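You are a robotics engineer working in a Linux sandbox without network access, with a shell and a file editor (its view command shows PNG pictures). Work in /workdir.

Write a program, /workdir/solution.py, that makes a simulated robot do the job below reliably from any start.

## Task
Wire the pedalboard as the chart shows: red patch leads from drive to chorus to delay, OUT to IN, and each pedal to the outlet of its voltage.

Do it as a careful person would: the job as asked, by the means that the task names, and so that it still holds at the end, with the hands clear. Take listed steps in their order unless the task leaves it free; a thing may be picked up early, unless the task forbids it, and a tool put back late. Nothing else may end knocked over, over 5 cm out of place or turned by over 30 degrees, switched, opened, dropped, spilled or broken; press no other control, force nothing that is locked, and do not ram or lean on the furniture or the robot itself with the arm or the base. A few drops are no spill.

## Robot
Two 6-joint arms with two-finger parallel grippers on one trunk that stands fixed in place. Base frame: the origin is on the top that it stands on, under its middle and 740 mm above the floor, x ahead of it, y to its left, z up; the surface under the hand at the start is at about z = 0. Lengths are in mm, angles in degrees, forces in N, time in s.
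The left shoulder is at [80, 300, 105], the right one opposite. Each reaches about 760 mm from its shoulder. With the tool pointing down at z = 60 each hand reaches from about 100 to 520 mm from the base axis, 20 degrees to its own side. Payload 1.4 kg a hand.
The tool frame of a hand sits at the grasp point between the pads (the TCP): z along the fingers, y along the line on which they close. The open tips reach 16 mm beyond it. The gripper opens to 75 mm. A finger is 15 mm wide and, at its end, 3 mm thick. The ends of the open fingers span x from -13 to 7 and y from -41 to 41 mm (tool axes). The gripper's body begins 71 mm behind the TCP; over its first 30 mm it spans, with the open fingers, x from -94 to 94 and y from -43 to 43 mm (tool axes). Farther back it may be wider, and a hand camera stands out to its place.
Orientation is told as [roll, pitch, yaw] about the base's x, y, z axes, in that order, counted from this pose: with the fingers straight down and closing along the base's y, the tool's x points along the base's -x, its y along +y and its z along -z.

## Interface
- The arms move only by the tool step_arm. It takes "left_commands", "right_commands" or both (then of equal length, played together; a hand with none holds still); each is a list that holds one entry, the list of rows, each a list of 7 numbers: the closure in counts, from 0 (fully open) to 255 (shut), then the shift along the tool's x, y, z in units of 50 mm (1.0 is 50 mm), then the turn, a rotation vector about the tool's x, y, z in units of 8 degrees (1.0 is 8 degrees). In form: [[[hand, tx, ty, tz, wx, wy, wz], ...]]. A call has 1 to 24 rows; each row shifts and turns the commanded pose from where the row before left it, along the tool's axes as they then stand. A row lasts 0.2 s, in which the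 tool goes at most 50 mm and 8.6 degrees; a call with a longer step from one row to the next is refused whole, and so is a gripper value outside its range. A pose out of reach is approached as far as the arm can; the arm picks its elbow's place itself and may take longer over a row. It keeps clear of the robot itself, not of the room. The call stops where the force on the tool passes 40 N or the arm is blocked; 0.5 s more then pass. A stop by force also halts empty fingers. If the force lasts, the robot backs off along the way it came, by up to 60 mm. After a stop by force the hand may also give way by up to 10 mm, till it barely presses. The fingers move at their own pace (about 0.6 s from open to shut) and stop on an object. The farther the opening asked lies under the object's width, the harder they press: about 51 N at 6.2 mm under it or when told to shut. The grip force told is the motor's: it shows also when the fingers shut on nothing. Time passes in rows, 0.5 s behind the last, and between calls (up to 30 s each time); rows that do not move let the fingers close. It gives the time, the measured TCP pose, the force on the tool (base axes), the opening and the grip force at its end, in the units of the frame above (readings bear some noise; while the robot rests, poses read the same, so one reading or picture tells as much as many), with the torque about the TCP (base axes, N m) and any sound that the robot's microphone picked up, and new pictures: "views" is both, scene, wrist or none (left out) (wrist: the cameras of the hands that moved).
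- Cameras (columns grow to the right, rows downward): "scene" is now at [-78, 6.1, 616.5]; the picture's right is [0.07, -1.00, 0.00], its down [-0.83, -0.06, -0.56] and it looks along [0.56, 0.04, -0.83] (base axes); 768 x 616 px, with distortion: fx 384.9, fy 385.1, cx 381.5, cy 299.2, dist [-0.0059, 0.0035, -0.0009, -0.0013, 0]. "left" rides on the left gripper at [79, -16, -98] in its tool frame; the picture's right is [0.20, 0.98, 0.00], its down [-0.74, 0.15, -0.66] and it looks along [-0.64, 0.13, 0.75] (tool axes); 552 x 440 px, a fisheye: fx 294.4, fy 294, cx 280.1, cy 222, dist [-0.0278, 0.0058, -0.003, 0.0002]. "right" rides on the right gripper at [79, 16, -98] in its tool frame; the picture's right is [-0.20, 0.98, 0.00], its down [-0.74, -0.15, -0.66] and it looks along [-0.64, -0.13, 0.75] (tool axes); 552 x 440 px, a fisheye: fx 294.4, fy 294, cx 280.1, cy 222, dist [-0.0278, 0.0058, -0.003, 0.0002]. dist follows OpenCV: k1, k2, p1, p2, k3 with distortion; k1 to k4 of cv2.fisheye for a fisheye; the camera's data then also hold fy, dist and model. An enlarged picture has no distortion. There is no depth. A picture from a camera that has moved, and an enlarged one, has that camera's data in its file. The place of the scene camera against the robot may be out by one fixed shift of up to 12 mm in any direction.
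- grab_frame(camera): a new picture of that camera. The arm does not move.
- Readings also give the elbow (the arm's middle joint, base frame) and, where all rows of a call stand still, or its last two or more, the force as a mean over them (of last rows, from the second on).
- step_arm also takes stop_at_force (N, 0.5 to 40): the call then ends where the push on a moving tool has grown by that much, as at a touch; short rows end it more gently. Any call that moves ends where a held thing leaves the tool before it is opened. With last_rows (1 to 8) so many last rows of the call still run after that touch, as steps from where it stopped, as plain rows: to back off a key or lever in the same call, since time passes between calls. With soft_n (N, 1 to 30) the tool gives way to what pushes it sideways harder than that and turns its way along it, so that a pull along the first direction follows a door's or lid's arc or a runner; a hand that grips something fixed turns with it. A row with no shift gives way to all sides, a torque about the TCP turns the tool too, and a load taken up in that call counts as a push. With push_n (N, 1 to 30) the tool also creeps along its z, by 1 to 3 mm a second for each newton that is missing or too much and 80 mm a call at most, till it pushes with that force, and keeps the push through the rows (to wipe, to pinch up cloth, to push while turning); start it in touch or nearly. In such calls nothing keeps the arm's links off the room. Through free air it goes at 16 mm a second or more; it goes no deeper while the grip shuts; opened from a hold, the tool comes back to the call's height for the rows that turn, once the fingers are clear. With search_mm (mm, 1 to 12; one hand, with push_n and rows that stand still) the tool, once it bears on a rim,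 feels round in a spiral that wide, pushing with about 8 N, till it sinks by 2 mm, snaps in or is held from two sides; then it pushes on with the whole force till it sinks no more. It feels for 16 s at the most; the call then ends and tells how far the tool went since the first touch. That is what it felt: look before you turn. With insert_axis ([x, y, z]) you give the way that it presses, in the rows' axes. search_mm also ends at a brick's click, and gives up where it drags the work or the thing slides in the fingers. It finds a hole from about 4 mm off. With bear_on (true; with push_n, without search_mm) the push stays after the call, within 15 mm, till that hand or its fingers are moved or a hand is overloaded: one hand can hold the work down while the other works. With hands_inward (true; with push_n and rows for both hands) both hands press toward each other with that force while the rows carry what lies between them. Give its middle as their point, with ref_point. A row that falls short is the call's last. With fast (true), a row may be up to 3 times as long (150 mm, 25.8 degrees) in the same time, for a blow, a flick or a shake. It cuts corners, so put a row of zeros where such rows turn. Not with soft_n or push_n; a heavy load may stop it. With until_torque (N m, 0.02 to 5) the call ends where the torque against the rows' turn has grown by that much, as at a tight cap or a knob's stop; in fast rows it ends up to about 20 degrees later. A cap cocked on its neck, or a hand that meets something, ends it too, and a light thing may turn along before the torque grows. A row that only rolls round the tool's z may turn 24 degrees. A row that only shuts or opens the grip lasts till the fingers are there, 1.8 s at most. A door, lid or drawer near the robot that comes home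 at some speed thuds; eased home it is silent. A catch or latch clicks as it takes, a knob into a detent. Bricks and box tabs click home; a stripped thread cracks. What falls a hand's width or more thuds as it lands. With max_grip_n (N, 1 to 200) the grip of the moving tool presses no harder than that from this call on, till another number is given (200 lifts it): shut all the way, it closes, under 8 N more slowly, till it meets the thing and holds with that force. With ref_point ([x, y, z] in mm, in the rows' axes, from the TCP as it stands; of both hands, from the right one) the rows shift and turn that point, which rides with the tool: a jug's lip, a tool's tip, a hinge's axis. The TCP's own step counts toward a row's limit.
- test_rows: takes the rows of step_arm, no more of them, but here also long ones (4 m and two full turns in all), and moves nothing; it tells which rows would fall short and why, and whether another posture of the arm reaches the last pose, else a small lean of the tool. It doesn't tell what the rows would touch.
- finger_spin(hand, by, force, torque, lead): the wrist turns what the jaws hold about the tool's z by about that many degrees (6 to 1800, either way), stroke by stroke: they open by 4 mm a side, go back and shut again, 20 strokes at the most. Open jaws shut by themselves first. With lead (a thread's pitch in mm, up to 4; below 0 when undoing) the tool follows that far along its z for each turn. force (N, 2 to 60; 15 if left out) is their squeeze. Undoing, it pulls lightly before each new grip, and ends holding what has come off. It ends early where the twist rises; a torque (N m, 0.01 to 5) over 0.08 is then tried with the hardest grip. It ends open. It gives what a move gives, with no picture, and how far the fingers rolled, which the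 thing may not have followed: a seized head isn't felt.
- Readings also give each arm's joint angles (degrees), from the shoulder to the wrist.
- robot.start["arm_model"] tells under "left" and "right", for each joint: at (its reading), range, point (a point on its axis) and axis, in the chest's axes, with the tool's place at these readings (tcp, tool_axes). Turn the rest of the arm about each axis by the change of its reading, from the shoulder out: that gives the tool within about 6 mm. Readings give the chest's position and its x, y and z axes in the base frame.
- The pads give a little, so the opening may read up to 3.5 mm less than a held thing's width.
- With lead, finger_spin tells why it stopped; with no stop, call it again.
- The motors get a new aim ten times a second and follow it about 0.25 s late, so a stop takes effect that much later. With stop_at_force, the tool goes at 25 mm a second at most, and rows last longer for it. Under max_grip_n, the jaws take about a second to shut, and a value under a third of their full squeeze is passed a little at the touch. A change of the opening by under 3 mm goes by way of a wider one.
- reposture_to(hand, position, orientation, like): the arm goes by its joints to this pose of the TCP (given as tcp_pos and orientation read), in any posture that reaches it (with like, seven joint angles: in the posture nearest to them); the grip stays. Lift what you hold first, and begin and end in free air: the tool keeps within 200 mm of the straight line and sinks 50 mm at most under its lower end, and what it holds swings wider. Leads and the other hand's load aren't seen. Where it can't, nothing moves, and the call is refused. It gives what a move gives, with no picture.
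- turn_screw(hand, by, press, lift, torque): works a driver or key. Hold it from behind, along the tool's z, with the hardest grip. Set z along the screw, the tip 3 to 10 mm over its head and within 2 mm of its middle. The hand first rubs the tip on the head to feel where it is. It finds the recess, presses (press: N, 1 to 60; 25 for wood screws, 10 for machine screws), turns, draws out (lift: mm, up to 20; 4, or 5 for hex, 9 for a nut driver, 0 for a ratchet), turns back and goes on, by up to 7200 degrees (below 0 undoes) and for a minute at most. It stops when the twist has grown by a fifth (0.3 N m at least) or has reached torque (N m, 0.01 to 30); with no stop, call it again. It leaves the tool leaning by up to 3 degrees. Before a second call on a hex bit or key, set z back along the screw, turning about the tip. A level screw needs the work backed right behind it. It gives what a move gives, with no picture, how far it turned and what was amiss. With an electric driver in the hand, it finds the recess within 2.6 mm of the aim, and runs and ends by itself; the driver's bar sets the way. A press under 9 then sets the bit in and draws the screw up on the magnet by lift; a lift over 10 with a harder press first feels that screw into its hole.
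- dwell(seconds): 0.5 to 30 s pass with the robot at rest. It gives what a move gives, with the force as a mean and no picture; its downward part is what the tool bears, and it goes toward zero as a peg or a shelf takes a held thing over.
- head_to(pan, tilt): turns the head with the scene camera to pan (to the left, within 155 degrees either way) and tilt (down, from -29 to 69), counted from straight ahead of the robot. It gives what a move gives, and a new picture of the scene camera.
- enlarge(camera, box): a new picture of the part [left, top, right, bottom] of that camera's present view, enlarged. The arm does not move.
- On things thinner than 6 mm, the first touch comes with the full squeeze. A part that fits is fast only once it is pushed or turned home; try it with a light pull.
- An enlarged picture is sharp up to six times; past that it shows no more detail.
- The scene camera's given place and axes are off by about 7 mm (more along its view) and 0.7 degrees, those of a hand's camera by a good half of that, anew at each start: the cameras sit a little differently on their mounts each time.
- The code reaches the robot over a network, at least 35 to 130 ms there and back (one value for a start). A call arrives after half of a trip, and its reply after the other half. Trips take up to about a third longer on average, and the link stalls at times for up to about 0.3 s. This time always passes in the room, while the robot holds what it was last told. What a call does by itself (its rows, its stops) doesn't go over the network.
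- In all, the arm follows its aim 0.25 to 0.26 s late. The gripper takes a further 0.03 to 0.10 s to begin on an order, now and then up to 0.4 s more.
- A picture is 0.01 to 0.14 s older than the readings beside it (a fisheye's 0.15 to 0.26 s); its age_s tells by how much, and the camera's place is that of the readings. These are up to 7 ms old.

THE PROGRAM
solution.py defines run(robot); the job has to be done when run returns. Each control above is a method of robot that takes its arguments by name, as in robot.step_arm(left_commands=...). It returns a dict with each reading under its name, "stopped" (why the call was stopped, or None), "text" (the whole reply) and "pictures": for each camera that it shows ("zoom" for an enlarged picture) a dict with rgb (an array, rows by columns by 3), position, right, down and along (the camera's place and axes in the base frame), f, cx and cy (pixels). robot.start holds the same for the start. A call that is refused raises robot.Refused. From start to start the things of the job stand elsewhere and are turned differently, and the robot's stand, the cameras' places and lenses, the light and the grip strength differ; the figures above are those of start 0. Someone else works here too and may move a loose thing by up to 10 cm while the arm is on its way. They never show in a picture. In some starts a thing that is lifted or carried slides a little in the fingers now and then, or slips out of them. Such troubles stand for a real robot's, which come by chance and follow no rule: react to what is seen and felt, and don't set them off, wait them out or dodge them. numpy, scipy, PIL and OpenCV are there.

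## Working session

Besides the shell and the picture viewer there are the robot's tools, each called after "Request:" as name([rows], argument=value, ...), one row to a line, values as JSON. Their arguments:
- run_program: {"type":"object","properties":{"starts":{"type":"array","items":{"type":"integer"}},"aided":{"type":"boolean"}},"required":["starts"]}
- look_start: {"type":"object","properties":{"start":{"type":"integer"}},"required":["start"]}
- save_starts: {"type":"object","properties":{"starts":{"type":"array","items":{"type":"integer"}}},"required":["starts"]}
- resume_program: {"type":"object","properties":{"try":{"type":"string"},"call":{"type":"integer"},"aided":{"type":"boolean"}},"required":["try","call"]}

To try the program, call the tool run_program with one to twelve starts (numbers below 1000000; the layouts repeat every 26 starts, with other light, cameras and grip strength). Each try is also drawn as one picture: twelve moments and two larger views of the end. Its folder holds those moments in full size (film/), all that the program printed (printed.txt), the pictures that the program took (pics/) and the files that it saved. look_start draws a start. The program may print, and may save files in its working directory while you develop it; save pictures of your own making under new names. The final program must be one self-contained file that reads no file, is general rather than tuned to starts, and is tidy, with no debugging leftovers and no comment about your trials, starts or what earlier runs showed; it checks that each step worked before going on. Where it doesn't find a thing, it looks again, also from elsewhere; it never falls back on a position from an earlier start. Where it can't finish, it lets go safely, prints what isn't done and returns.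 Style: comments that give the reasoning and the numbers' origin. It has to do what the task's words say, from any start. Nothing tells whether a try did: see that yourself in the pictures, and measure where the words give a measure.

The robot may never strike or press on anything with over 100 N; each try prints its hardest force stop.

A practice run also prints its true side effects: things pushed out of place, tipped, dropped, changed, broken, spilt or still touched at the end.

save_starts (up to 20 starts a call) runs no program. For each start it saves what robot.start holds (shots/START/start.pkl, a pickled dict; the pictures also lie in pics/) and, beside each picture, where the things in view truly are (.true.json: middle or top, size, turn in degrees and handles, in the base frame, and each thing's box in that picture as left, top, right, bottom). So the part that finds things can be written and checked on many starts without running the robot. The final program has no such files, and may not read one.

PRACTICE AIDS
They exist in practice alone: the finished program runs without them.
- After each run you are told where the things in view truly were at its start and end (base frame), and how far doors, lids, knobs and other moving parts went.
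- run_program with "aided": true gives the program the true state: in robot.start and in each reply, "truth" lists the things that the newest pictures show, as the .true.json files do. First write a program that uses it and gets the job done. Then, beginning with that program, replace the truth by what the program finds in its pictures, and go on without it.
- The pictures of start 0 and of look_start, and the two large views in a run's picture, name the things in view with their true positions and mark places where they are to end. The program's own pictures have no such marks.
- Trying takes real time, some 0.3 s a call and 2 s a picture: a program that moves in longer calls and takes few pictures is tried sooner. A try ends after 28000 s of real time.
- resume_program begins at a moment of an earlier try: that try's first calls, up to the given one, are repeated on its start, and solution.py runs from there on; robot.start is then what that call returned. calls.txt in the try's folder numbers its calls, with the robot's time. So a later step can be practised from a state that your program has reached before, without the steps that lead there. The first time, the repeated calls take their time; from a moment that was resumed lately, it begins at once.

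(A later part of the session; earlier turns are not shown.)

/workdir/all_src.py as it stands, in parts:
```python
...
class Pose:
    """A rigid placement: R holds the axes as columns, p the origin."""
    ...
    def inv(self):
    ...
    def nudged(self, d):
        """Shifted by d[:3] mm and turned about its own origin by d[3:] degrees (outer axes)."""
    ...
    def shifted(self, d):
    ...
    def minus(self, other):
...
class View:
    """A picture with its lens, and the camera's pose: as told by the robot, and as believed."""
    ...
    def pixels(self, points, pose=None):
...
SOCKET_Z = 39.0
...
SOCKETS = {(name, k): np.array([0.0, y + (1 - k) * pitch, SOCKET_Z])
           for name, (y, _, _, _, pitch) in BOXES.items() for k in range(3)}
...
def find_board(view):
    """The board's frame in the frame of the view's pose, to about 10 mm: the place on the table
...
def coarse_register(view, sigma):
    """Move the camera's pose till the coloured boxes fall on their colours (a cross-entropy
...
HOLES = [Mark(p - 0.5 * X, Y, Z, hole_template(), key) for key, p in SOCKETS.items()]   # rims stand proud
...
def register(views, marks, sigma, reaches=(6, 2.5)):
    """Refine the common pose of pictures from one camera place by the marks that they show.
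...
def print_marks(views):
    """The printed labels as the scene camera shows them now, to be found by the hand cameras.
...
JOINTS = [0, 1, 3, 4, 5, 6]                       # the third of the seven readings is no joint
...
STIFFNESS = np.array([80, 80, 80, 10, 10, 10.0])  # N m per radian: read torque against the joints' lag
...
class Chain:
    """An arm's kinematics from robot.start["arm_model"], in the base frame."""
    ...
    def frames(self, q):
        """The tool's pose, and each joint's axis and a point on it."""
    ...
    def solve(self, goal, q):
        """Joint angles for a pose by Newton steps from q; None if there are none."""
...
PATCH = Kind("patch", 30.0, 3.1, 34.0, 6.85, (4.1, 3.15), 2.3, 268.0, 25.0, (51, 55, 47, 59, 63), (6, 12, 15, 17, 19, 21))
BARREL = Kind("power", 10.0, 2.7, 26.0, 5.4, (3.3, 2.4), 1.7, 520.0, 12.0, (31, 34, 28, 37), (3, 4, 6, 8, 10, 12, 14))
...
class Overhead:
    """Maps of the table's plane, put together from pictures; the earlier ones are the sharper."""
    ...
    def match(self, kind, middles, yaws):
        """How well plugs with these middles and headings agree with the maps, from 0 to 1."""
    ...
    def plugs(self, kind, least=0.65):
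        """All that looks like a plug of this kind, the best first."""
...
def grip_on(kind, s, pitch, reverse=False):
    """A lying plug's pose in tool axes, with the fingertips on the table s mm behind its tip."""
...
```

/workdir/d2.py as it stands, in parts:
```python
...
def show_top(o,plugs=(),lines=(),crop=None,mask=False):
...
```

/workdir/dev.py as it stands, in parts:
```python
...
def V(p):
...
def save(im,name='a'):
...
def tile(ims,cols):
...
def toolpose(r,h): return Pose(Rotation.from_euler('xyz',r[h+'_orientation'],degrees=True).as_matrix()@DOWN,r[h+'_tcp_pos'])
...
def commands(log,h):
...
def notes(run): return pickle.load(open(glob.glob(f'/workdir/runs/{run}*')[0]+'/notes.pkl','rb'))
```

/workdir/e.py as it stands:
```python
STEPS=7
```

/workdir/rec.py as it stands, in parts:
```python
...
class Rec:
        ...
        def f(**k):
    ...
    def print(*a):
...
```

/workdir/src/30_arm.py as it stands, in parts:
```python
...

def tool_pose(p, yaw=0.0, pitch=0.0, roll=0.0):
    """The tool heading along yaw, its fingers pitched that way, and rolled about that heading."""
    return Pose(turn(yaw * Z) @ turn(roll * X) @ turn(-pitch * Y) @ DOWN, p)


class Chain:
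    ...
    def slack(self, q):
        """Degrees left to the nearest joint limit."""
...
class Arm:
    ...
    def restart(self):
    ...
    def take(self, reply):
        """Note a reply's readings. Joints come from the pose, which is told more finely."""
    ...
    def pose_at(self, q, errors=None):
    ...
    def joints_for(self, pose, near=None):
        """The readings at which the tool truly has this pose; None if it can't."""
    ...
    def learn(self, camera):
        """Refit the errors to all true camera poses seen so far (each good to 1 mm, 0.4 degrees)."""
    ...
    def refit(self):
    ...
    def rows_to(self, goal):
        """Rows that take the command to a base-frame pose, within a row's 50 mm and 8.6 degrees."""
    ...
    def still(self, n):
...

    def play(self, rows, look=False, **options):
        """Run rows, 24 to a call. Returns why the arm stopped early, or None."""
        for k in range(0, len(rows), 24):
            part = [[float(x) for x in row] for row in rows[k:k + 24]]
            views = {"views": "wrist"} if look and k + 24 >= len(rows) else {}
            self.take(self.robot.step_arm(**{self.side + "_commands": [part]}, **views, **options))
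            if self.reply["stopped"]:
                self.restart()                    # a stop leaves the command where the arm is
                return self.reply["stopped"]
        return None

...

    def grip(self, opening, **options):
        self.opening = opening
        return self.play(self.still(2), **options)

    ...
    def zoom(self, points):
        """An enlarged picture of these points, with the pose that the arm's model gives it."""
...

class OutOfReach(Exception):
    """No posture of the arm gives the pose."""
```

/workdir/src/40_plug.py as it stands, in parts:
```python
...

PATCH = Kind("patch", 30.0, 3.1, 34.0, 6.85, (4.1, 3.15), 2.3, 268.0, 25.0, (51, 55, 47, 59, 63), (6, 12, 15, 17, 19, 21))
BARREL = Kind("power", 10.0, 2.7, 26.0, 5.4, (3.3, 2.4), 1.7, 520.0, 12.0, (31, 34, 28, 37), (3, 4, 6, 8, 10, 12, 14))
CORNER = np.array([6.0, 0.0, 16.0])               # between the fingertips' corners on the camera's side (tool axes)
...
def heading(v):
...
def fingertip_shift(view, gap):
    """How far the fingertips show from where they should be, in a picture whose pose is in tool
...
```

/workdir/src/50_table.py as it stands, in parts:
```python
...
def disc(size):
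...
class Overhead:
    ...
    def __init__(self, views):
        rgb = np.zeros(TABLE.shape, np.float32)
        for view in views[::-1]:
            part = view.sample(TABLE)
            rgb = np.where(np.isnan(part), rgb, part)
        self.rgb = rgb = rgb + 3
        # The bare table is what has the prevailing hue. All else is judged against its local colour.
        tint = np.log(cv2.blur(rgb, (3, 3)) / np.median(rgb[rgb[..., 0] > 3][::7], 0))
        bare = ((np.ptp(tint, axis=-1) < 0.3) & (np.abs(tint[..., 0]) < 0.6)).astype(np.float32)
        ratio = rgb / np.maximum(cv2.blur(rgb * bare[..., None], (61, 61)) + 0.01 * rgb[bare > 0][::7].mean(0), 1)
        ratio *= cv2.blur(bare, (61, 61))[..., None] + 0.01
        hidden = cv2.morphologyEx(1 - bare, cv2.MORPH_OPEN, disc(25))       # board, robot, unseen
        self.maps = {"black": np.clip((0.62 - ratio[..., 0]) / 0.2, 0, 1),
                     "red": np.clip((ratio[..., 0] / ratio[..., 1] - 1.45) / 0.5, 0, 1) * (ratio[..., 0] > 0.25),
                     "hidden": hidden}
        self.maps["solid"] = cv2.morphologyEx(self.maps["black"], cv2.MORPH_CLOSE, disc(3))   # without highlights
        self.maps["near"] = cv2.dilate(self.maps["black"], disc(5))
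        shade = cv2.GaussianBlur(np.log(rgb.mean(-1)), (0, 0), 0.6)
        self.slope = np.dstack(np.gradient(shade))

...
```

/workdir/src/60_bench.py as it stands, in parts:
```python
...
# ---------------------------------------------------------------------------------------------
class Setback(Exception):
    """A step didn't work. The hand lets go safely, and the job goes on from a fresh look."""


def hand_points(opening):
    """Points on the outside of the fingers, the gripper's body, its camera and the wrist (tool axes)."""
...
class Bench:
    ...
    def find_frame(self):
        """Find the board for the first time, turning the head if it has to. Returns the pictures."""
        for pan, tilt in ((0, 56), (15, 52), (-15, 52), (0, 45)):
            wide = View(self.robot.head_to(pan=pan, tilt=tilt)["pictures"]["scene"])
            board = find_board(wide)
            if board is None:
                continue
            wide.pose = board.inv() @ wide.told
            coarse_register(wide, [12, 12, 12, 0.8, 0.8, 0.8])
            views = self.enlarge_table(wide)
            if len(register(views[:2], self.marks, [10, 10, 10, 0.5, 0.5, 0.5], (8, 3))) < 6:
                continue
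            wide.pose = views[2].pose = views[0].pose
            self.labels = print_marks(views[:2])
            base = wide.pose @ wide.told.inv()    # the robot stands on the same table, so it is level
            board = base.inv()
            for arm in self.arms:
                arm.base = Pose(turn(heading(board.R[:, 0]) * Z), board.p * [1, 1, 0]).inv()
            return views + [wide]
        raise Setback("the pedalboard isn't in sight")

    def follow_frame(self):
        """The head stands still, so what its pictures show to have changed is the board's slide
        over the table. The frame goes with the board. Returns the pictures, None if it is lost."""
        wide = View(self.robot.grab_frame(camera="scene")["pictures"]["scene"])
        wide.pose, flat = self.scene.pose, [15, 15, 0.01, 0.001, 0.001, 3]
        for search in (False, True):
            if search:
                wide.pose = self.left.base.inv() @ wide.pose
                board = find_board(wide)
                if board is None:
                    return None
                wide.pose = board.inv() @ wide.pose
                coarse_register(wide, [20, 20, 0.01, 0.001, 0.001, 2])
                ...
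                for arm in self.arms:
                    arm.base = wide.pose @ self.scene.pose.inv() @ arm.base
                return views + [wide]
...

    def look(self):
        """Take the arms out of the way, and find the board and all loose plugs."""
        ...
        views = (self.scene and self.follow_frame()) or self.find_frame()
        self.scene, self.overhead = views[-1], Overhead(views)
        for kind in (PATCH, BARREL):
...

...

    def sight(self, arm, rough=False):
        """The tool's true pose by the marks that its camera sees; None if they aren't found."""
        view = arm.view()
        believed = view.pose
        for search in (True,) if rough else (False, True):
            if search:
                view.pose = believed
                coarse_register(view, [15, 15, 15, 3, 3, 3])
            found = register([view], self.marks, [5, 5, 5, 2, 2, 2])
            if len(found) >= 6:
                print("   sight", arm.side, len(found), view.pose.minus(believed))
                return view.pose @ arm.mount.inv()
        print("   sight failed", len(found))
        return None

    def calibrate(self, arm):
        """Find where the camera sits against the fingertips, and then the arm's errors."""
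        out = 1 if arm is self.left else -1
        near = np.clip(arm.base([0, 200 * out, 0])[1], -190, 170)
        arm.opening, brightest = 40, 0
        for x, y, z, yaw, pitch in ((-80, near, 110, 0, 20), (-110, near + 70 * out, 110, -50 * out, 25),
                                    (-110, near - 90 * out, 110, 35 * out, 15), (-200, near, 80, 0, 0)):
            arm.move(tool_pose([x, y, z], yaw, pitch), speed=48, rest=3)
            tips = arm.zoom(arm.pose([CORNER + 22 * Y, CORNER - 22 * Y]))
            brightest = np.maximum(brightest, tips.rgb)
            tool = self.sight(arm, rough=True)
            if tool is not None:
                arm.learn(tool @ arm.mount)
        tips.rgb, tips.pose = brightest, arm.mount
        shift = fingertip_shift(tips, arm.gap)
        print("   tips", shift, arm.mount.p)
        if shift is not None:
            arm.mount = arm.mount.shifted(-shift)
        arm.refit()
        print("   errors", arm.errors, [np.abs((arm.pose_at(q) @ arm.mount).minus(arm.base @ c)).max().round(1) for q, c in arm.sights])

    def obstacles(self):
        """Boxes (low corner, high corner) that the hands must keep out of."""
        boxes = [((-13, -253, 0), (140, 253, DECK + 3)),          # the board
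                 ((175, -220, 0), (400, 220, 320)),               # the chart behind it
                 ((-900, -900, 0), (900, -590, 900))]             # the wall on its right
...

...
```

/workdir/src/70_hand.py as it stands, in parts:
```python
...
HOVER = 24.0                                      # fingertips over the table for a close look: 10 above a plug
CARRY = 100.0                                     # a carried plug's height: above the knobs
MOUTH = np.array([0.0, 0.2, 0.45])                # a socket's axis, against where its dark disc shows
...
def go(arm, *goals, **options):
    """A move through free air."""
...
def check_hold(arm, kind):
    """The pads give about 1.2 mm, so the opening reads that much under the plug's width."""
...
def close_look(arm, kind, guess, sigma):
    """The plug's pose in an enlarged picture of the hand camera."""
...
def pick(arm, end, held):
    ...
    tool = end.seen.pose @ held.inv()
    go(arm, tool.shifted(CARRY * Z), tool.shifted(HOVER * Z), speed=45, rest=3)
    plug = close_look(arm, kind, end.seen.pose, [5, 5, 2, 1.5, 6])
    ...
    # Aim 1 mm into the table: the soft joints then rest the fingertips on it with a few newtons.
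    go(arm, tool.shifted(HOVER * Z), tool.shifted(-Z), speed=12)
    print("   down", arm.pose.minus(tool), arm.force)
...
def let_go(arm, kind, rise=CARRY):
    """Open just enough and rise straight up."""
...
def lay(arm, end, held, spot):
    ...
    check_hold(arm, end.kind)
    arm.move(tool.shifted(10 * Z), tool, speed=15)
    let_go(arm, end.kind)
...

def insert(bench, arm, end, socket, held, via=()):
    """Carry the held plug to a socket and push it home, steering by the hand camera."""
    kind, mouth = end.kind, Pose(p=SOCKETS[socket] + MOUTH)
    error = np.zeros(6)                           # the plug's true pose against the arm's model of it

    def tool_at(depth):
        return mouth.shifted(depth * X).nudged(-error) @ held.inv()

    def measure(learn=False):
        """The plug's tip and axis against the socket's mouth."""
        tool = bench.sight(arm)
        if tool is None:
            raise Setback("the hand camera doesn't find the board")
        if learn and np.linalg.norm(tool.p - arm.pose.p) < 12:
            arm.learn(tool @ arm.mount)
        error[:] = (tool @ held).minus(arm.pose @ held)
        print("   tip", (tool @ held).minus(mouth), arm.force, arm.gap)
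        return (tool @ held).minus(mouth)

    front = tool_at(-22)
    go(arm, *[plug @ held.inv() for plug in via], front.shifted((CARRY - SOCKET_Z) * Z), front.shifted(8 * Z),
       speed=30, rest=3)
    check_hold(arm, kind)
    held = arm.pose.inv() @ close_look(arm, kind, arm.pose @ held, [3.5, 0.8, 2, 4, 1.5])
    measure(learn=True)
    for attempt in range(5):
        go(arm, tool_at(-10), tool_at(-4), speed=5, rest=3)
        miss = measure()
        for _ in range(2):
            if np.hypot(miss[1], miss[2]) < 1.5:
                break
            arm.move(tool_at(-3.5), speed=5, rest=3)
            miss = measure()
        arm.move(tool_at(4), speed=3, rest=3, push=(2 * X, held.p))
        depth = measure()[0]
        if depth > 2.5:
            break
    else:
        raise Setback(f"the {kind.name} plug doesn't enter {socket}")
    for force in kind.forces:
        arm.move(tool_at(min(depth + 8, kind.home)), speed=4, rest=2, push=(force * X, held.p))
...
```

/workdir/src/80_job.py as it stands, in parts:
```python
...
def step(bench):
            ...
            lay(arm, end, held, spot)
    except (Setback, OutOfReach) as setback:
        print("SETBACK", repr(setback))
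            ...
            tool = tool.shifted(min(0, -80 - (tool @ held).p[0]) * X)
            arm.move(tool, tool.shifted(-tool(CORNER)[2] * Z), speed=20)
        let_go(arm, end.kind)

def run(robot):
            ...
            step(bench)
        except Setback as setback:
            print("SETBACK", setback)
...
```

```bash
cd /workdir; python - <<'E'
from dev import *
for run,calls,s in (('013',[41,43,45,47,49,68,70,72,78,101,103,105,109,132,134,136,140,142],53),('011',range(30,53),47)):
    log=loadlog(run); c=Chain(log[0][2],'left'); cm=commands(log,'left')
    held=grip_on(PATCH,s,20)
    for i in calls:
        r=log[i][2]; T=toolpose(r,'left'); F=np.array(r['left_force']); M=np.array(r['left_torque'])*1000
        pt=(T@held)(-10*X)
        q=c.solve(T,np.array(r['left_joint angles'])[JOINTS]); qc=c.solve(cm[i],q)
        _,ax,pts=c.frames(q); J=np.hstack([np.cross(ax,pt-pts)/1000,ax])
        w=np.linalg.solve(J,STIFFNESS*np.radians(qc-q))
        print(run,i,'F',F,'M at pin',(M+np.cross(T.p-pt,F)).round(),' from K:',-w[:3].round(1),-(w[3:]*1000).round(), 'dq',(qc-q).round(1))
E
```

```text
013 41 F [-4.8  0.7 -2.4] M at pin [ -50. -117.  -85.]  from K: [-5.3  0.4 -2.5] [  -57. -1410.  -151.] dq [ 0.2  0.3 -0.8 -0.7  0.6  0.6]
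013 43 F [-5.5  1.8 -2.7] M at pin [ -33.  -64. -140.]  from K: [-7.2 -0.1 -4.3] [   67. -1780.  -108.] dq [ 0.2  0.1 -1.4 -2.1  0.2  0.5]
013 45 F [-12.6   0.3  -2. ] M at pin [ -16. -300.  -84.]  from K: [-14.8   0.3  -3.9] [  193. -2486.   -78.] dq [ 0.6  0.3 -2.5 -8.4 -1.7  0.6]
013 47 F [-15.8   0.2  -3.6] M at pin [ 52. -12. -33.]  from K: [-19.6   0.8  -4.6] [   99. -2366.   -98.] dq [  0.9  -0.2  -3.8 -16.   -2.9   0.6]
013 49 F [-6.4  0.8 -2.6] M at pin [ -13. -394. -106.]  from K: [-8.5 -0.1 -2.7] [  102. -2144.  -112.] dq [ 0.3  0.6 -1.1 -1.1  0.3  0.5]
013 68 F [-6.   0.5 -2.3] M at pin [ -38. -166. -126.]  from K: [-8.4 -0.8 -4.8] [  118. -2196.   -47.] dq [-0.2  0.2 -1.5 -1.8  0.4  0.2]
013 70 F [-12.5   1.   -1.2] M at pin [ -33. -377.  -81.]  from K: [-14.9   1.4  -3.6] [ -297. -2533.  -193.] dq [ 0.2  0.4 -2.5 -8.7  0.5  0.3]
013 72 F [-18.7   1.9  -0.6] M at pin [ -74. -408. -171.]  from K: [-22.6   1.7  -1.6] [ -329. -2586.  -267.] dq [  0.2   0.5  -3.8 -18.9   0.3   0.7]
013 78 F [-5.3 -0.9 -1.4] M at pin [ 110. -303.  -27.]  from K: [-9.2 -1.6 -4.3] [  421. -2781.   -26.] dq [-0.3  0.7 -1.1  0.8 -0.5  0.6]
013 101 F [-7.1  0.3 -2.9] M at pin [  54. -187.   75.]  from K: [-8.6  3.1 -5.5] [ -631. -2405.  -232.] dq [ 0.1  0.3 -1.6 -1.5 -0.2 -0. ]
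013 103 F [-12.6  -0.4  -2.6] M at pin [  32. -367.   70.]  from K: [-14.3   0.6  -3.6] [ -133. -2390.    -8.] dq [-0.4  0.3 -2.4 -8.4  0.6 -0.4]
013 105 F [-20.7   0.6  -0.7] M at pin [ -17. -502.   16.]  from K: [-23.3   0.4  -2.2] [ -259. -2796.   -87.] dq [ -0.9   0.5  -3.9 -18.1   3.   -0.3]
013 109 F [-6.9 -1.1 -3.8] M at pin [  87. -597.   45.]  from K: [-11.4   0.3  -5. ] [ -175. -3425.   -62.] dq [-0.4  0.8 -1.3  1.  -0.6 -0.2]
013 132 F [-5.2  2.7 -3.2] M at pin [ -63. -197.  -32.]  from K: [-9.4  4.8 -4.2] [-1048. -2489.  -267.] dq [ 0.   0.6 -1.5 -1.5 -0.4 -0.4]
013 134 F [-13.4   0.9  -2.4] M at pin [ -43. -486.   21.]  from K: [-16.5   4.7  -3.6] [-1092. -3045.  -307.] dq [-0.6  0.7 -2.5 -7.7  1.7 -0.2]
013 136 F [-22.3   0.9  -0.9] M at pin [ -82. -634.   10.]  from K: [-24.9   3.6  -2.1] [ -975. -3193.  -333.] dq [ -1.5   0.8  -3.8 -17.2   5.2   0. ]
013 140 F [-21.7   3.   -3.7] M at pin [ -95. -362. -233.]  from K: [-23.2   4.   -3.9] [ -915. -2179.  -504.] dq [ -1.3  -0.2  -4.6 -21.2   6.5   1. ]
013 142 F [-6.4  0.6 -2.2] M at pin [   1. -383.  -51.]  from K: [-11.4   2.7  -3.5] [ -872. -2954.  -287.] dq [-0.5  0.9 -1.3 -0.7  0.6 -0.1]
011 30 F [-5.5  3.2 -1.3] M at pin [ -40. -170.  -41.]  from K: [-7.4  5.1 -2.4] [-1337. -2136.  -408.] dq [-0.4  0.7 -0.8  0.5 -0.5 -0.4]
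011 31 F [-5.4  4.8 -2.4] M at pin [ -23.  -59. -151.]  from K: [-9.1  6.4 -3.4] [-1625. -2280.  -552.] dq [-0.4  0.6 -1.2 -1.1  0.6 -0.2]
011 32 F [-7.6  4.  -3.2] M at pin [   4. -230. -113.]  from K: [-10.5   6.2  -3.4] [-1568. -2564.  -525.] dq [-0.7  0.6 -1.3 -1.4  0.4 -0.4]
011 33 F [-9.2  4.4 -2. ] M at pin [ -41. -223. -108.]  from K: [-11.5   6.3  -3.1] [-1594. -2693.  -540.] dq [-0.8  0.8 -1.4 -1.9  0.5 -0.3]
011 34 F [-7.8  4.7 -2. ] M at pin [ -74. -229. -128.]  from K: [-12.7   7.5  -3.6] [-1896. -3045.  -646.] dq [-0.8  0.9 -1.5 -1.8  0.6 -0.3]
011 35 F [-8.1  4.2 -1.2] M at pin [ -20. -163.  -79.]  from K: [-11.9   6.9  -3.3] [-1736. -2794.  -586.] dq [-0.8  0.8 -1.4 -1.9  0.7 -0.3]
011 36 F [-7.8  3.4 -1.1] M at pin [ -33. -196.  -49.]  from K: [-11.9   6.9  -3.3] [-1737. -2795.  -586.] dq [-0.8  0.8 -1.4 -1.9  0.7 -0.3]
011 37 F [-9.3  5.5 -2.2] M at pin [ -83. -262. -128.]  from K: [-10.1   4.8  -2.1] [-1198. -1976.  -389.] dq [-0.8  0.6 -1.2 -3.2  1.4 -0.3]
011 38 F [-10.1   4.5  -2. ] M at pin [   7. -173. -142.]  from K: [-11.1   4.7  -2.1] [-1166. -1961.  -360.] dq [-1.   0.5 -1.4 -4.3  2.  -0.4]
011 39 F [-9.6  2.1 -2.3] M at pin [ 21. -58. -43.]  from K: [-12.4   4.9  -2.2] [-1219. -2076.  -396.] dq [-1.2  0.5 -1.6 -5.3  2.6 -0.3]
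011 40 F [-8.1  2.4 -3. ] M at pin [ -20. -116.  -75.]  from K: [-12.2   6.3  -3.3] [-1602. -2102.  -530.] dq [-0.9  0.4 -1.8 -5.4  3.2 -0.3]
011 41 F [-13.6   4.1  -2. ] M at pin [ -67. -251.  -80.]  from K: [-18.8   9.3  -4.7] [-2372. -3572.  -829.] dq [-1.5  0.8 -2.6 -6.7  3.7 -0.3]
011 42 F [-14.    5.2  -1.5] M at pin [-119. -269. -122.]  from K: [-16.3   5.5  -2.8] [-1376. -2402.  -440.] dq [-1.7  0.4 -2.2 -8.4  4.2 -0.4]
011 43 F [-15.3   4.1  -2.7] M at pin [ -47. -255. -132.]  from K: [-17.9   5.9  -3. ] [-1485. -2581.  -485.] dq [-1.9  0.5 -2.5 -9.5  4.8 -0.4]
011 44 F [-14.9   2.6  -2.2] M at pin [  57. -222.  -25.]  from K: [-18.5   6.   -2.9] [-1495. -2485.  -516.] dq [ -2.    0.4  -2.6 -10.6   5.5  -0.2]
011 45 F [-16.6   3.2  -1.9] M at pin [  21. -207.  -70.]  from K: [-19.2   5.7  -2.7] [-1415. -2393.  -470.] dq [ -2.2   0.4  -2.7 -11.8   6.1  -0.3]
011 46 F [-17.7   5.1  -2.4] M at pin [-106. -175. -100.]  from K: [-21.2   6.7  -3.3] [-1672. -2737.  -588.] dq [ -2.3   0.4  -3.1 -12.7   6.7  -0.2]
011 47 F [-19.3   3.8  -2.8] M at pin [  26.  -54. -104.]  from K: [-22.5   6.2  -3. ] [-1533. -2546.  -532.] dq [ -2.6   0.3  -3.3 -14.9   7.9  -0.3]
011 48 F [-18.8   3.8  -3. ] M at pin [-251. -627.  -99.]  from K: [-22.9   6.7  -3.7] [-1704. -2403.  -569.] dq [ -2.6   0.1  -3.6 -16.1   9.   -0.4]
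011 49 F [-26.2   6.9  -3.5] M at pin [-379. -986. -261.]  from K: [-30.7   9.7  -5. ] [-2432. -3853.  -803.] dq [ -3.3   0.5  -4.5 -18.9  10.   -0.7]
011 50 F [-29.7   5.4  -2.8] M at pin [ -76. -963.   46.]  from K: [-31.5   6.7  -3.6] [-1673. -3285.  -456.] dq [ -3.9   0.3  -4.5 -21.8  10.9  -1.2]
011 51 F [-27.8   3.3  -2.1] M at pin [  33. -493.    4.]  from K: [-32.6   6.7  -3.9] [-1705. -3190.  -460.] dq [ -4.1   0.1  -4.9 -23.6  12.1  -1.2]
011 52 F [-26.3   3.9  -3.8] M at pin [ -17. -290.   60.]  from K: [-31.8   5.7  -3.9] [-1523. -2650.  -390.] dq [ -4.2  -0.2  -5.  -24.8  13.2  -1.2]
```

```bash
cd /workdir; cat >> dev.py <<'E'
def note(*a,**k): pass
def pic(log,i):
    p=log[i][2]['pictures']; return V(next(iter(p.values())))
def labels_of(log):
    i=[i for i,l in enumerate(log) if l[0]=='head_to'][0]
    s=pic(log,i); B=find_board(s); s.pose=B.inv()@s.told; coarse_register(s,[12]*3+[.8]*3)
    zs=[pic(log,i+k) for k in (1,2,3)]
    for z in zs: z.pose=s.pose
    register(zs[:2],HOLES,[10]*3+[.5]*3,(8,3)); return print_marks(zs[:2]),zs
def look_of(run,n):
    log=loadlog(run); k=[k for w,i,k in notes(run) if w=='look' and i==n][0]
    i=max(i for i in range(n+1) if 'scene' in log[i][2].get('pictures',{}))
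    vs=[pic(log,j) for j in (i+1,i+2,i+3,i)]
    for v in vs: v.pose=Pose(*k['scene'])
    return Overhead(vs),vs,k
E
python - <<'E'
from dev import *
log=loadlog('013'); labels,zs=labels_of(log); base=Pose(*notes('013')[0][2]['base'])
ims=[]
for i in (25,180,204,139):
    v=pic(log,i); v.pose=base@v.told; coarse_register(v,[15]*3+[3]*3); f=register([v],HOLES+labels,[5]*3+[2]*3)
    im=v.rgb.copy()
    for m in HOLES+labels: cv2.circle(im,tuple(int(x) for x in v.pixels(m.centre)),3,(255,0,0),1)
    for _,m,px in f: cv2.circle(im,tuple(int(x) for x in px),3,(0,255,0),-1)
    ims.append(cv2.resize(im,None,fx=1.4,fy=1.4)); print(i,len(f))
save(tile(ims,2))
o,vs,k=look_of('013',188); print([(p.middle,round(p.yaw),round(p.score,2)) for p in o.plugs(BARREL)])
E
```

```text
25 4
180 2
204 0
139 18
[(array([ 118.78, -390.07]), -14, np.float32(1.0)), (array([ 119.88, -348.4 ]), -13, np.float32(1.0)), (array([-180.89,  -83.17]), 122, np.float32(1.0)), (array([ -74.17, -131.45]), 77, np.float32(0.98)), (array([-109.73, -210.53]), -10, np.float32(0.92)), (array([ -61.57, -285.37]), 101, np.float32(0.8)), (array([-259.3 ,    6.99]), -91, np.float32(0.73)), (array([248.55, 341.04]), -114, np.float32(0.71)), (array([-252.74, -422.47]), 95, np.float32(0.69)), (array([-319.96,  169.32]), 90, np.float32(0.69))]
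```

View /workdir/v/a.png

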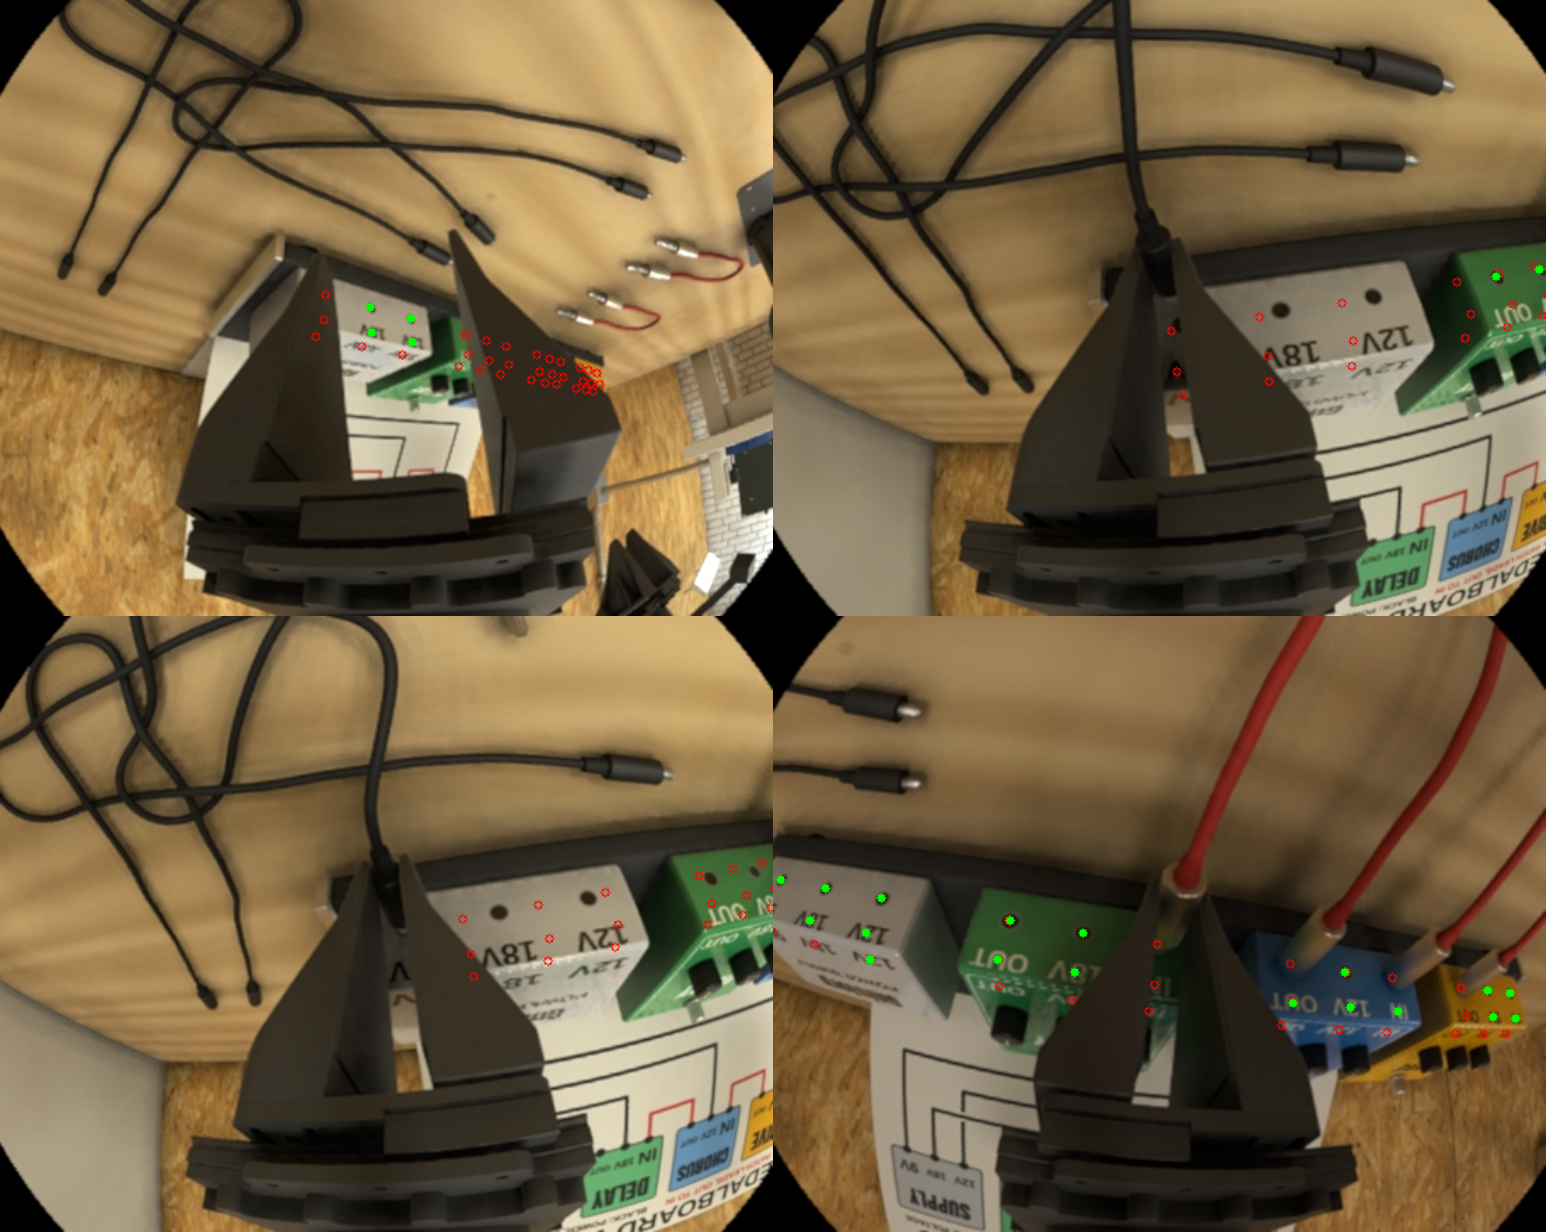

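```bash
cd /workdir; python - <<'E'
from d2 import *
o,vs,k=look_of('013',188)
a=show_top(o)[290:440,540:800]; b=show_top(o,mask=True)[290:440,540:800]
save(cv2.resize(tile([a,b],2),None,fx=3,fy=3))
rng=np.random.default_rng(0); t=np.array([-38,-138,81])+rng.normal(0,[3,4,5],(4000,3)); f=o.match(BARREL,t[:,:2],t[:,2]); print(t[f.argmax()],f.max())
E
```

```text
[ -38.38 -138.39   80.69] 0.9285803
```

View /workdir/v/a.png

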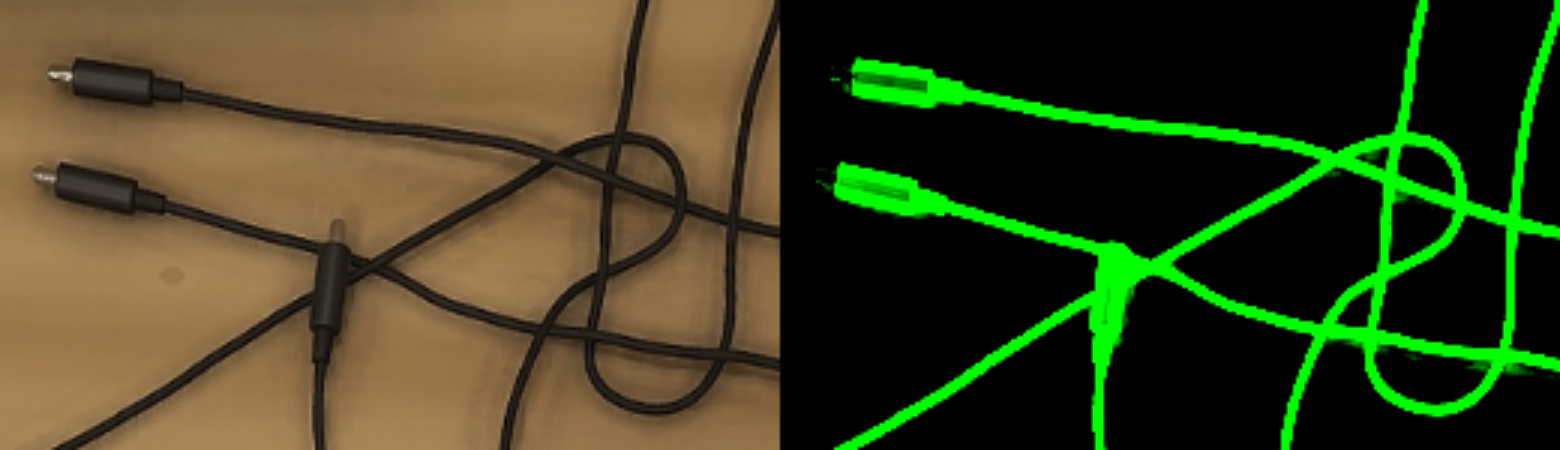

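```bash
cd /workdir; python - <<'E'
p='src/50_table.py'; s=open(p).read()
old=s[s.index("        ratio = rgb / np.maximum(cv2.blur"):s.index('        self.maps["solid"]')]
new='''        table = ((cv2.blur(rgb * bare[..., None], (61, 61)) + 0.01 * rgb[bare > 0][::7].mean(0))
                 / (cv2.blur(bare, (61, 61))[..., None] + 0.01))
        ratio, warmth = rgb / table, np.array([2, 0, -1], np.float32)      # grey highlights on black lack warmth too
        self.maps = {"black": np.clip((0.62 - (rgb @ warmth) / (table @ warmth)) / 0.2, 0, 1),
                     "red": np.clip((ratio[..., 0] / ratio[..., 1] - 1.45) / 0.5, 0, 1) * (ratio[..., 0] > 0.25),
                     "hidden": cv2.morphologyEx(1 - bare, cv2.MORPH_OPEN, disc(25))}    # board, robot, unseen
'''
s=s.replace(old,new); open(p,'w').write(s)
E
python t8.py; python - <<'E'
from d2 import *
for n in (57,150,188,227):
    o,vs,k=look_of('013',n); print(n,np.array([p.score for p in o.plugs(BARREL)]),np.array([p.score for p in o.plugs(PATCH)]))
E
```

```text
26 patch [1.02 1.01 1.01 1.   0.72] [(40, 105, 75), (40, 275, 275)] 26 power [1.   1.   1.   1.   1.   0.99 0.69 0.69 0.69] [(40, 520, 520), (40, 520, 520), (40, 525, 525)]    t 2.36
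27 patch [0.96 0.96 0.95 0.93 0.72] [(38, 270, 270), (43, 275, 275)] 27 power [1.   1.   1.   1.   1.   1.   0.83 0.69 0.69 0.69] [(40, 520, 520), (40, 530, 530), (40, 525, 525)]    t 2.3
28 patch [1.01 0.99 0.97 0.92 0.7  0.7 ] [(40, 275, 275), (41, 275, 275)] 28 power [1.   1.   1.   1.   1.   1.   0.69 0.69] [(40, 520, 520), (40, 520, 520), (41, 525, 525)]    t 2.29
29 patch [0.99 0.98 0.93 0.9  0.74] [(38, 280, 280), (41, 270, 270)] 29 power [1.   1.   1.   1.   1.   1.   0.7  0.69 0.69] [(40, 50, 215), (40, 520, 520), (40, 515, 515)]    t 2.24
30 patch [1.01 1.01 1.01 1.   0.72 0.68] [(41, 270, 270), (40, 280, 280)] 30 power [1.   1.   1.   1.   1.   0.87 0.69] [(41, 520, 520), (41, 530, 530), (40, 75, 465)]    t 2.2
31 patch [1.01 1.01 0.99 0.98 0.73 0.72 0.71 0.7 ] [(41, 270, 270), (40, 270, 270)] 31 power [1.   1.   1.   1.   1.   1.   0.84 0.79 0.69 0.69] [(43, 530, 530), (41, 530, 530), (40, 520, 520)]    t 2.37
32 patch [0.97 0.95 0.89 0.87 0.82 0.73 0.73] [(40, 265, 265), (42, 265, 265)] 32 power [1.   1.   1.   1.   1.   0.98 0.69 0.69 0.69 0.68] [(40, 525, 525), (40, 520, 520), (41, 530, 530)]    t 2.34
33 patch [1.02 1.02 0.96 0.96 0.76 0.73] [(40, 275, 275), (40, 270, 270)] 33 power [1.   1.   1.   1.   1.   1.   0.69 0.69 0.69 0.68] [(39, 520, 520), (39, 525, 525), (41, 355, 25)]    t 2.31
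34 patch [0.99 0.98 0.98 0.96 0.76] [(40, 80, 55), (42, 270, 270)] 34 power [1.   1.   1.   1.   1.   1.   0.87 0.83 0.69 0.69 0.69] [(37, 525, 525), (38, 515, 515), (41, 530, 530)]    t 2.25
35 patch [1.   0.97 0.92 0.88 0.79 0.71 0.69] [(40, 270, 270), (40, 270, 270)] 35 power [1.   1.   1.   1.   1.   1.   0.69 0.69 0.69] [(41, 520, 520), (40, 495, 320), (41, 525, 525)]    t 2.4
36 patch [1.01 1.   0.99 0.96 0.74 0.72 0.71] [(43, 270, 270), (40, 270, 270)] 36 power [1.   1.   1.   1.   1.   1.   0.7  0.69 0.69] [(40, 520, 520), (40, 165, 310), (40, 530, 530)]    t 2.33
37 patch [0.99 0.98 0.92 0.9  0.81 0.77 0.77 0.71] [(35, 275, 275), (33, 275, 275)] 37 power [1.   1.   1.   1.   0.92 0.91 0.71 0.71 0.7  0.69] [(41, 530, 530), (44, 520, 520), (40, 520, 520)]    t 2.3
57 [1.   1.   1.   1.   1.   1.   0.88 0.83 0.77] [1.01 1.01 0.98 0.81 0.8  0.79 0.74]
150 [1.   1.   1.   1.   1.   1.   0.89 0.82 0.77] [0.84 0.81 0.8  0.79 0.66 0.65]
188 [1.   1.   1.   1.   1.   0.91 0.81 0.79 0.69 0.69 0.69 0.69 0.69] [0.83 0.81 0.81 0.8  0.67 0.66 0.65]
227 [1.   1.   1.   1.   0.96 0.86 0.81 0.7  0.69 0.69] [0.85 0.81 0.81 0.8  0.68]
```

```bash
cd /workdir; python - <<'E'
p='src/30_arm.py'; s=open(p).read()
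a=s.index("    def play(self"); b=s.index("    def grip(self")
s=s[:a]+'''    def play(self, rows, **options):
        """Run rows, 24 to a call. Returns why the arm stopped early, or None."""
        self.heard = ""
        for k in range(0, len(rows), 24):
            part = [[float(x) for x in row] for row in rows[k:k + 24]]
            reply = self.robot.step_arm(**{self.side + "_commands": [part]}, **options)
            self.take(reply)
            self.heard += str(reply.get("heard", ""))
            if reply["stopped"]:
                self.restart()                    # a stop leaves the command where the arm is
                return reply["stopped"]
            if "out of reach" in reply["text"]:
                print("   short:", [l for l in reply["text"].split("\\n") if "out of reach" in l])
                self.reset_command()
                return "out of reach"
        return None

    def reset_command(self):
        """Rows add up, so one that fell short leaves the command unknown. Set it anew, to where the arm is."""
        position, orientation, joints = (self.reply[f"{self.side}_{name}"]
                                         for name in ("tcp_pos", "orientation", "joint angles"))
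        self.restart()
        try:
            self.take(self.robot.reposture_to(hand=self.side, position=position, orientation=orientation, like=joints))
        except self.robot.Refused as e:
            print("   refused", e)

    def give(self, q, force, point):
        """How far (degrees) the soft joints give when the tool pushes with `force` at `point`."""
        pose, axes, points = self.chain.frames(q)
        return np.degrees(np.cross(axes, pose(point) - points) @ (self.base.R.T @ force) / 1000 / STIFFNESS)

    def rows_through(self, *goals, speed=35.0, push=None):
        """Rows through poses in straight lines, at `speed` mm a row.
        push: a force and its point (tool axes) that the tool is to exert at the end."""
        path = [self.aim]
        for goal in goals:
            q0, p0 = path[-1], self.pose_at(path[-1]).p
            q1 = self.joints_for(goal)
            if q1 is None or self.chain.slack(q1) < 0:
                raise Setback(f"the {self.side} arm can't reach")
            n = int(max(1, np.ceil(np.linalg.norm(goal.p - p0) / speed), np.ceil(np.abs(q1 - q0).max() / 7)))
            for t in np.arange(1, n + 1) / n:     # turning as the joints would keeps within their limits
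                blend = q0 + t * (q1 - q0)
                q = self.joints_for(Pose(self.pose_at(blend).R, p0 + t * (goal.p - p0)), blend)
                path.append(blend if q is None or self.chain.slack(q) < 1 else q)
        load = np.zeros(6) if push is None else self.give(path[-1], *push)
        path += [path[-1]] * int(np.abs(load - self.load).max() / 4 + 2 - len(path))
        rows = []
        for before, q, part in zip(path, path[1:], np.linspace(self.load, load, len(path))[1:]):
            self.lead = np.where(np.abs(q - before) > 0.02, np.sign(q - before), self.lead)
            command = np.clip(q + part + self.lead * self.lag + self.bias, *(self.chain.limits + [0.7, -0.7]).T)
            rows += self.rows_to(self.chain.pose(command))
        self.aim, self.load, self.parked = path[-1], load, False
        return rows

    def move(self, *goals, speed=35.0, rest=1, free=True):
        """Go through poses and rest for some rows. Where a free move ends tells of the friction."""
        first = self.q
        stopped = self.play(self.rows_through(*goals, speed=speed) + self.still(rest))
        if free and rest and not stopped:
            miss = ((self.aim - first) * self.lead > 0.5) * np.clip(self.aim - self.q, -0.3, 0.3)
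            self.lag += 0.15 * miss * self.lead
            self.bias += 0.25 * miss
        return stopped

'''+s[b:]
s=s[:s.index("class OutOfReach")]
s=s.replace('''def tool_pose(''','''class Setback(Exception):
    """A step didn't work. The hand lets go safely, and the job goes on from a fresh look."""


def tool_pose(''')
open(p,'w').write(s)

p='src/60_bench.py'; s=open(p).read()
s=s.replace('''class Setback(Exception):
    """A step didn't work. The hand lets go safely, and the job goes on from a fresh look."""


''','')
a=s.index("    def sight(self"); b=s.index("    def obstacles(self")
s=s[:a]+'''    def sight(self, arm, rough=False):
        """The tool's true pose by the marks that its camera sees; None if they aren't found.
        rough: the arm's model may still be centimetres off, so begin with the boxes' colours."""
        view = arm.view()
        believed = view.pose
        if rough:
            coarse_register(view, [15, 15, 15, 3, 3, 3])
        found = register([view], self.marks, [5, 5, 5, 2, 2, 2] if rough else [3, 3, 3, 1, 1, 1])
        print("   sight", arm.side, len(found), view.pose.minus(believed))
        if len(found) < (8 if rough else 4) or all(mark.socket for _, mark, _ in found):
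            return None                           # holes alone could be taken for their neighbours
        return view.pose @ arm.mount.inv()

    def calibrate(self, arm):
        """Look at the board from several postures, to learn the arm's errors. The fingers are
        what stays dark in all these pictures; their tips show where the camera truly sits."""
        out = 1 if arm is self.left else -1
        arm.opening, brightest, shift = 70, 0, None
        for n, (x, y, z, pitch, aside) in enumerate(((-100, 110, 110, 20, 0), (-110, 220, 100, 25, -25),
                                                     (-190, 130, 80, 5, 10), (-150, 60, 130, 25, 20),
                                                     (-210, 200, 90, 0, 0), (-130, 150, 90, 15, -15))):
            y = arm.base([0, y * out, 0])[1]
            yaw = heading([110 - x, np.clip(y, -100, 130) - y]) + aside * out      # facing the pedals
            try:
                arm.move(tool_pose([x, y, z], yaw, pitch), speed=48, rest=2)
            except Setback:
                continue
            tool = self.sight(arm, rough=not arm.sights)
            if tool is not None:
                arm.learn(tool @ arm.mount)
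            tips = arm.zoom(arm.pose([CORNER + 40 * Y, CORNER - 40 * Y]))
            tips.rgb = brightest = np.maximum(brightest, tips.rgb)
            tips.pose = arm.mount
            shift = fingertip_shift(tips, arm.gap)
            print("   tips", shift)
            if shift is not None and len(arm.sights) >= 3:
                break
        if shift is not None:
            arm.mount = arm.mount.shifted(-shift)
        arm.refit()
        print("   errors", arm.errors)

'''+s[b:]
s=s.replace('''        wide = View(self.robot.grab_frame(camera="scene")["pictures"]["scene"])
        wide.pose, flat = self.scene.pose, [15, 15, 0.01, 0.001, 0.001, 3]
        for search in (False, True):
            if search:
                wide.pose = self.left.base.inv() @ wide.pose
''','''        wide, before, flat = self.scene, self.scene.pose, [15, 15, 0.01, 0.001, 0.001, 3]
        for search in (False, True):
            if search:
                wide = View(self.robot.grab_frame(camera="scene")["pictures"]["scene"])
                wide.pose = self.left.base.inv() @ before
''').replace("wide.pose @ self.scene.pose.inv() @ arm.base","wide.pose @ before.inv() @ arm.base")
s=s.replace("                return views + [wide]\n        return None","                self.scene = wide\n                return views\n        return None")
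s=s.replace("            return views + [wide]\n","            self.scene = wide\n            return views\n")
s=s.replace("self.scene, self.overhead = views[-1], Overhead(views)","self.overhead = Overhead(views)")
open(p,'w').write(s)

p='src/70_hand.py'; s=open(p).read()
s=s[:s.index("def insert(")]+'''def insert(bench, arm, end, socket, held, via=()):
    """Carry the held plug to a socket and push it home, steering by the hand camera."""
    kind, mouth = end.kind, Pose(p=SOCKETS[socket] + MOUTH)
    error = np.zeros(6)                           # the plug's true pose against the arm's model of it

    def tool_at(depth, aside=np.zeros(3)):
        return mouth.shifted(depth * X + aside).nudged(-error) @ held.inv()

    def felt():
        """The tip's place against the socket's mouth, by the readings."""
        return (arm.pose @ held).p + error[:3] - mouth.p

    def seen(learn=False):
        """The same by the camera, which also brings the error up to date."""
        tool = bench.sight(arm)
        if tool is None:
            raise Setback("the hand camera doesn't find the board")
        if learn and np.linalg.norm(tool.p - arm.pose.p) < 8:
            arm.learn(tool @ arm.mount)
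        error[:] = (tool @ held).minus(arm.pose @ held)
        print("   tip", (tool @ held).minus(mouth), arm.force, arm.gap)
        return felt()

    def pushing(depth, force, speed, aside=np.zeros(3)):
        return arm.rows_through(tool_at(depth + FLEX * force, aside), speed=speed, push=(force * X, held.p))

    front = tool_at(-18)
    go(arm, *[plug @ held.inv() for plug in via], front.shifted((CARRY - SOCKET_Z) * Z), front, speed=35, rest=2)
    check_hold(arm, kind)
    held = arm.pose.inv() @ close_look(arm, kind, arm.pose @ held, [3.5, 0.8, 2, 4, 1.5])
    seen(learn=True)
    aside = np.zeros(3)
    for attempt in range(6):
        go(arm, tool_at(-13, aside), tool_at(-4, aside), speed=6)
        miss = felt() * [0, 1, 1]
        print("   before", felt())
        if np.linalg.norm(miss) < 2.0:
            arm.play(pushing(3.5, 2, 3) + arm.still(2))
            print("   entered", felt())
            if felt()[0] > 3:
                break
            arm.move(tool_at(-4), free=False)
            seen()
        else:
            aside -= 0.8 * miss                   # the same approach ends the same way, so aim off
    else:
        raise Setback(f"the {kind.name} plug doesn't enter {socket}")
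    depth = felt()[0]
    for force in kind.forces:
        rows = pushing(depth - 1, force, 4) + pushing(kind.home + 1, force, 2.2) + arm.still(1)
        stopped = arm.play(rows)
        print("   pushed", force, felt(), arm.force, arm.heard, stopped)
        arm.play(pushing(min(felt()[0] - FLEX * force, kind.home), 0, 4) + arm.still(1))
        depth = seen()[0]
        if depth > kind.home - 1.5:
            break
    end.socket, end.seen = socket, None
    let_go(arm, kind)


'''
s=s.replace("MOUTH =","FLEX = 0.3                                        # mm that the readings run ahead for each newton of push\nMOUTH =")
s=s.replace("    go(arm, tool.shifted(HOVER * Z), tool.shifted(-Z), speed=12)","    go(arm, tool.shifted(HOVER * Z), tool.shifted(-Z), speed=12, free=False)")
s=s.replace("speed=45, rest=3)","speed=45, rest=2)").replace("arm.move(tool.shifted(10 * Z), tool, speed=15)","arm.move(tool.shifted(10 * Z), tool, speed=15, free=False)")
open(p,'w').write(s)
p='src/40_plug.py'; s=open(p).read()
s=s.replace("268.0, 25.0, (51, 55, 47, 59, 63), (6, 12, 15, 17, 19, 21))","268.0, 30.0, (53, 57, 50, 61), (9, 11, 13, 15, 17))").replace("520.0, 12.0, (31, 34, 28, 37), (3, 4, 6, 8, 10, 12, 14))","520.0, 10.0, (32, 35, 29, 38), (5, 7, 9, 12, 15))")
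open(p,'w').write(s)
p='src/80_job.py'; s=open(p).read()
s=s.replace("except (Setback, OutOfReach) as","except Setback as").replace("speed=20)\n        let_go","speed=20, free=False)\n        let_go")
open(p,'w').write(s)
s=open('dev.py').read().replace('''    i=max(i for i in range(n+1) if 'scene' in log[i][2].get('pictures',{}))
    vs=[pic(log,j) for j in (i+1,i+2,i+3,i)]''','''    vs=[pic(log,j) for j in [i for i in range(n+1) if log[i][0]=='enlarge' and log[i][1]['camera']=='scene'][-3:]]''')
open('dev.py','w').write(s)
E
python - <<'E'
from dev import *
print(repr(loadlog('013')[47][2]['heard']))
E
echo "STEPS=16" > e.py; sh mk.sh
```

```text
'snap'
```

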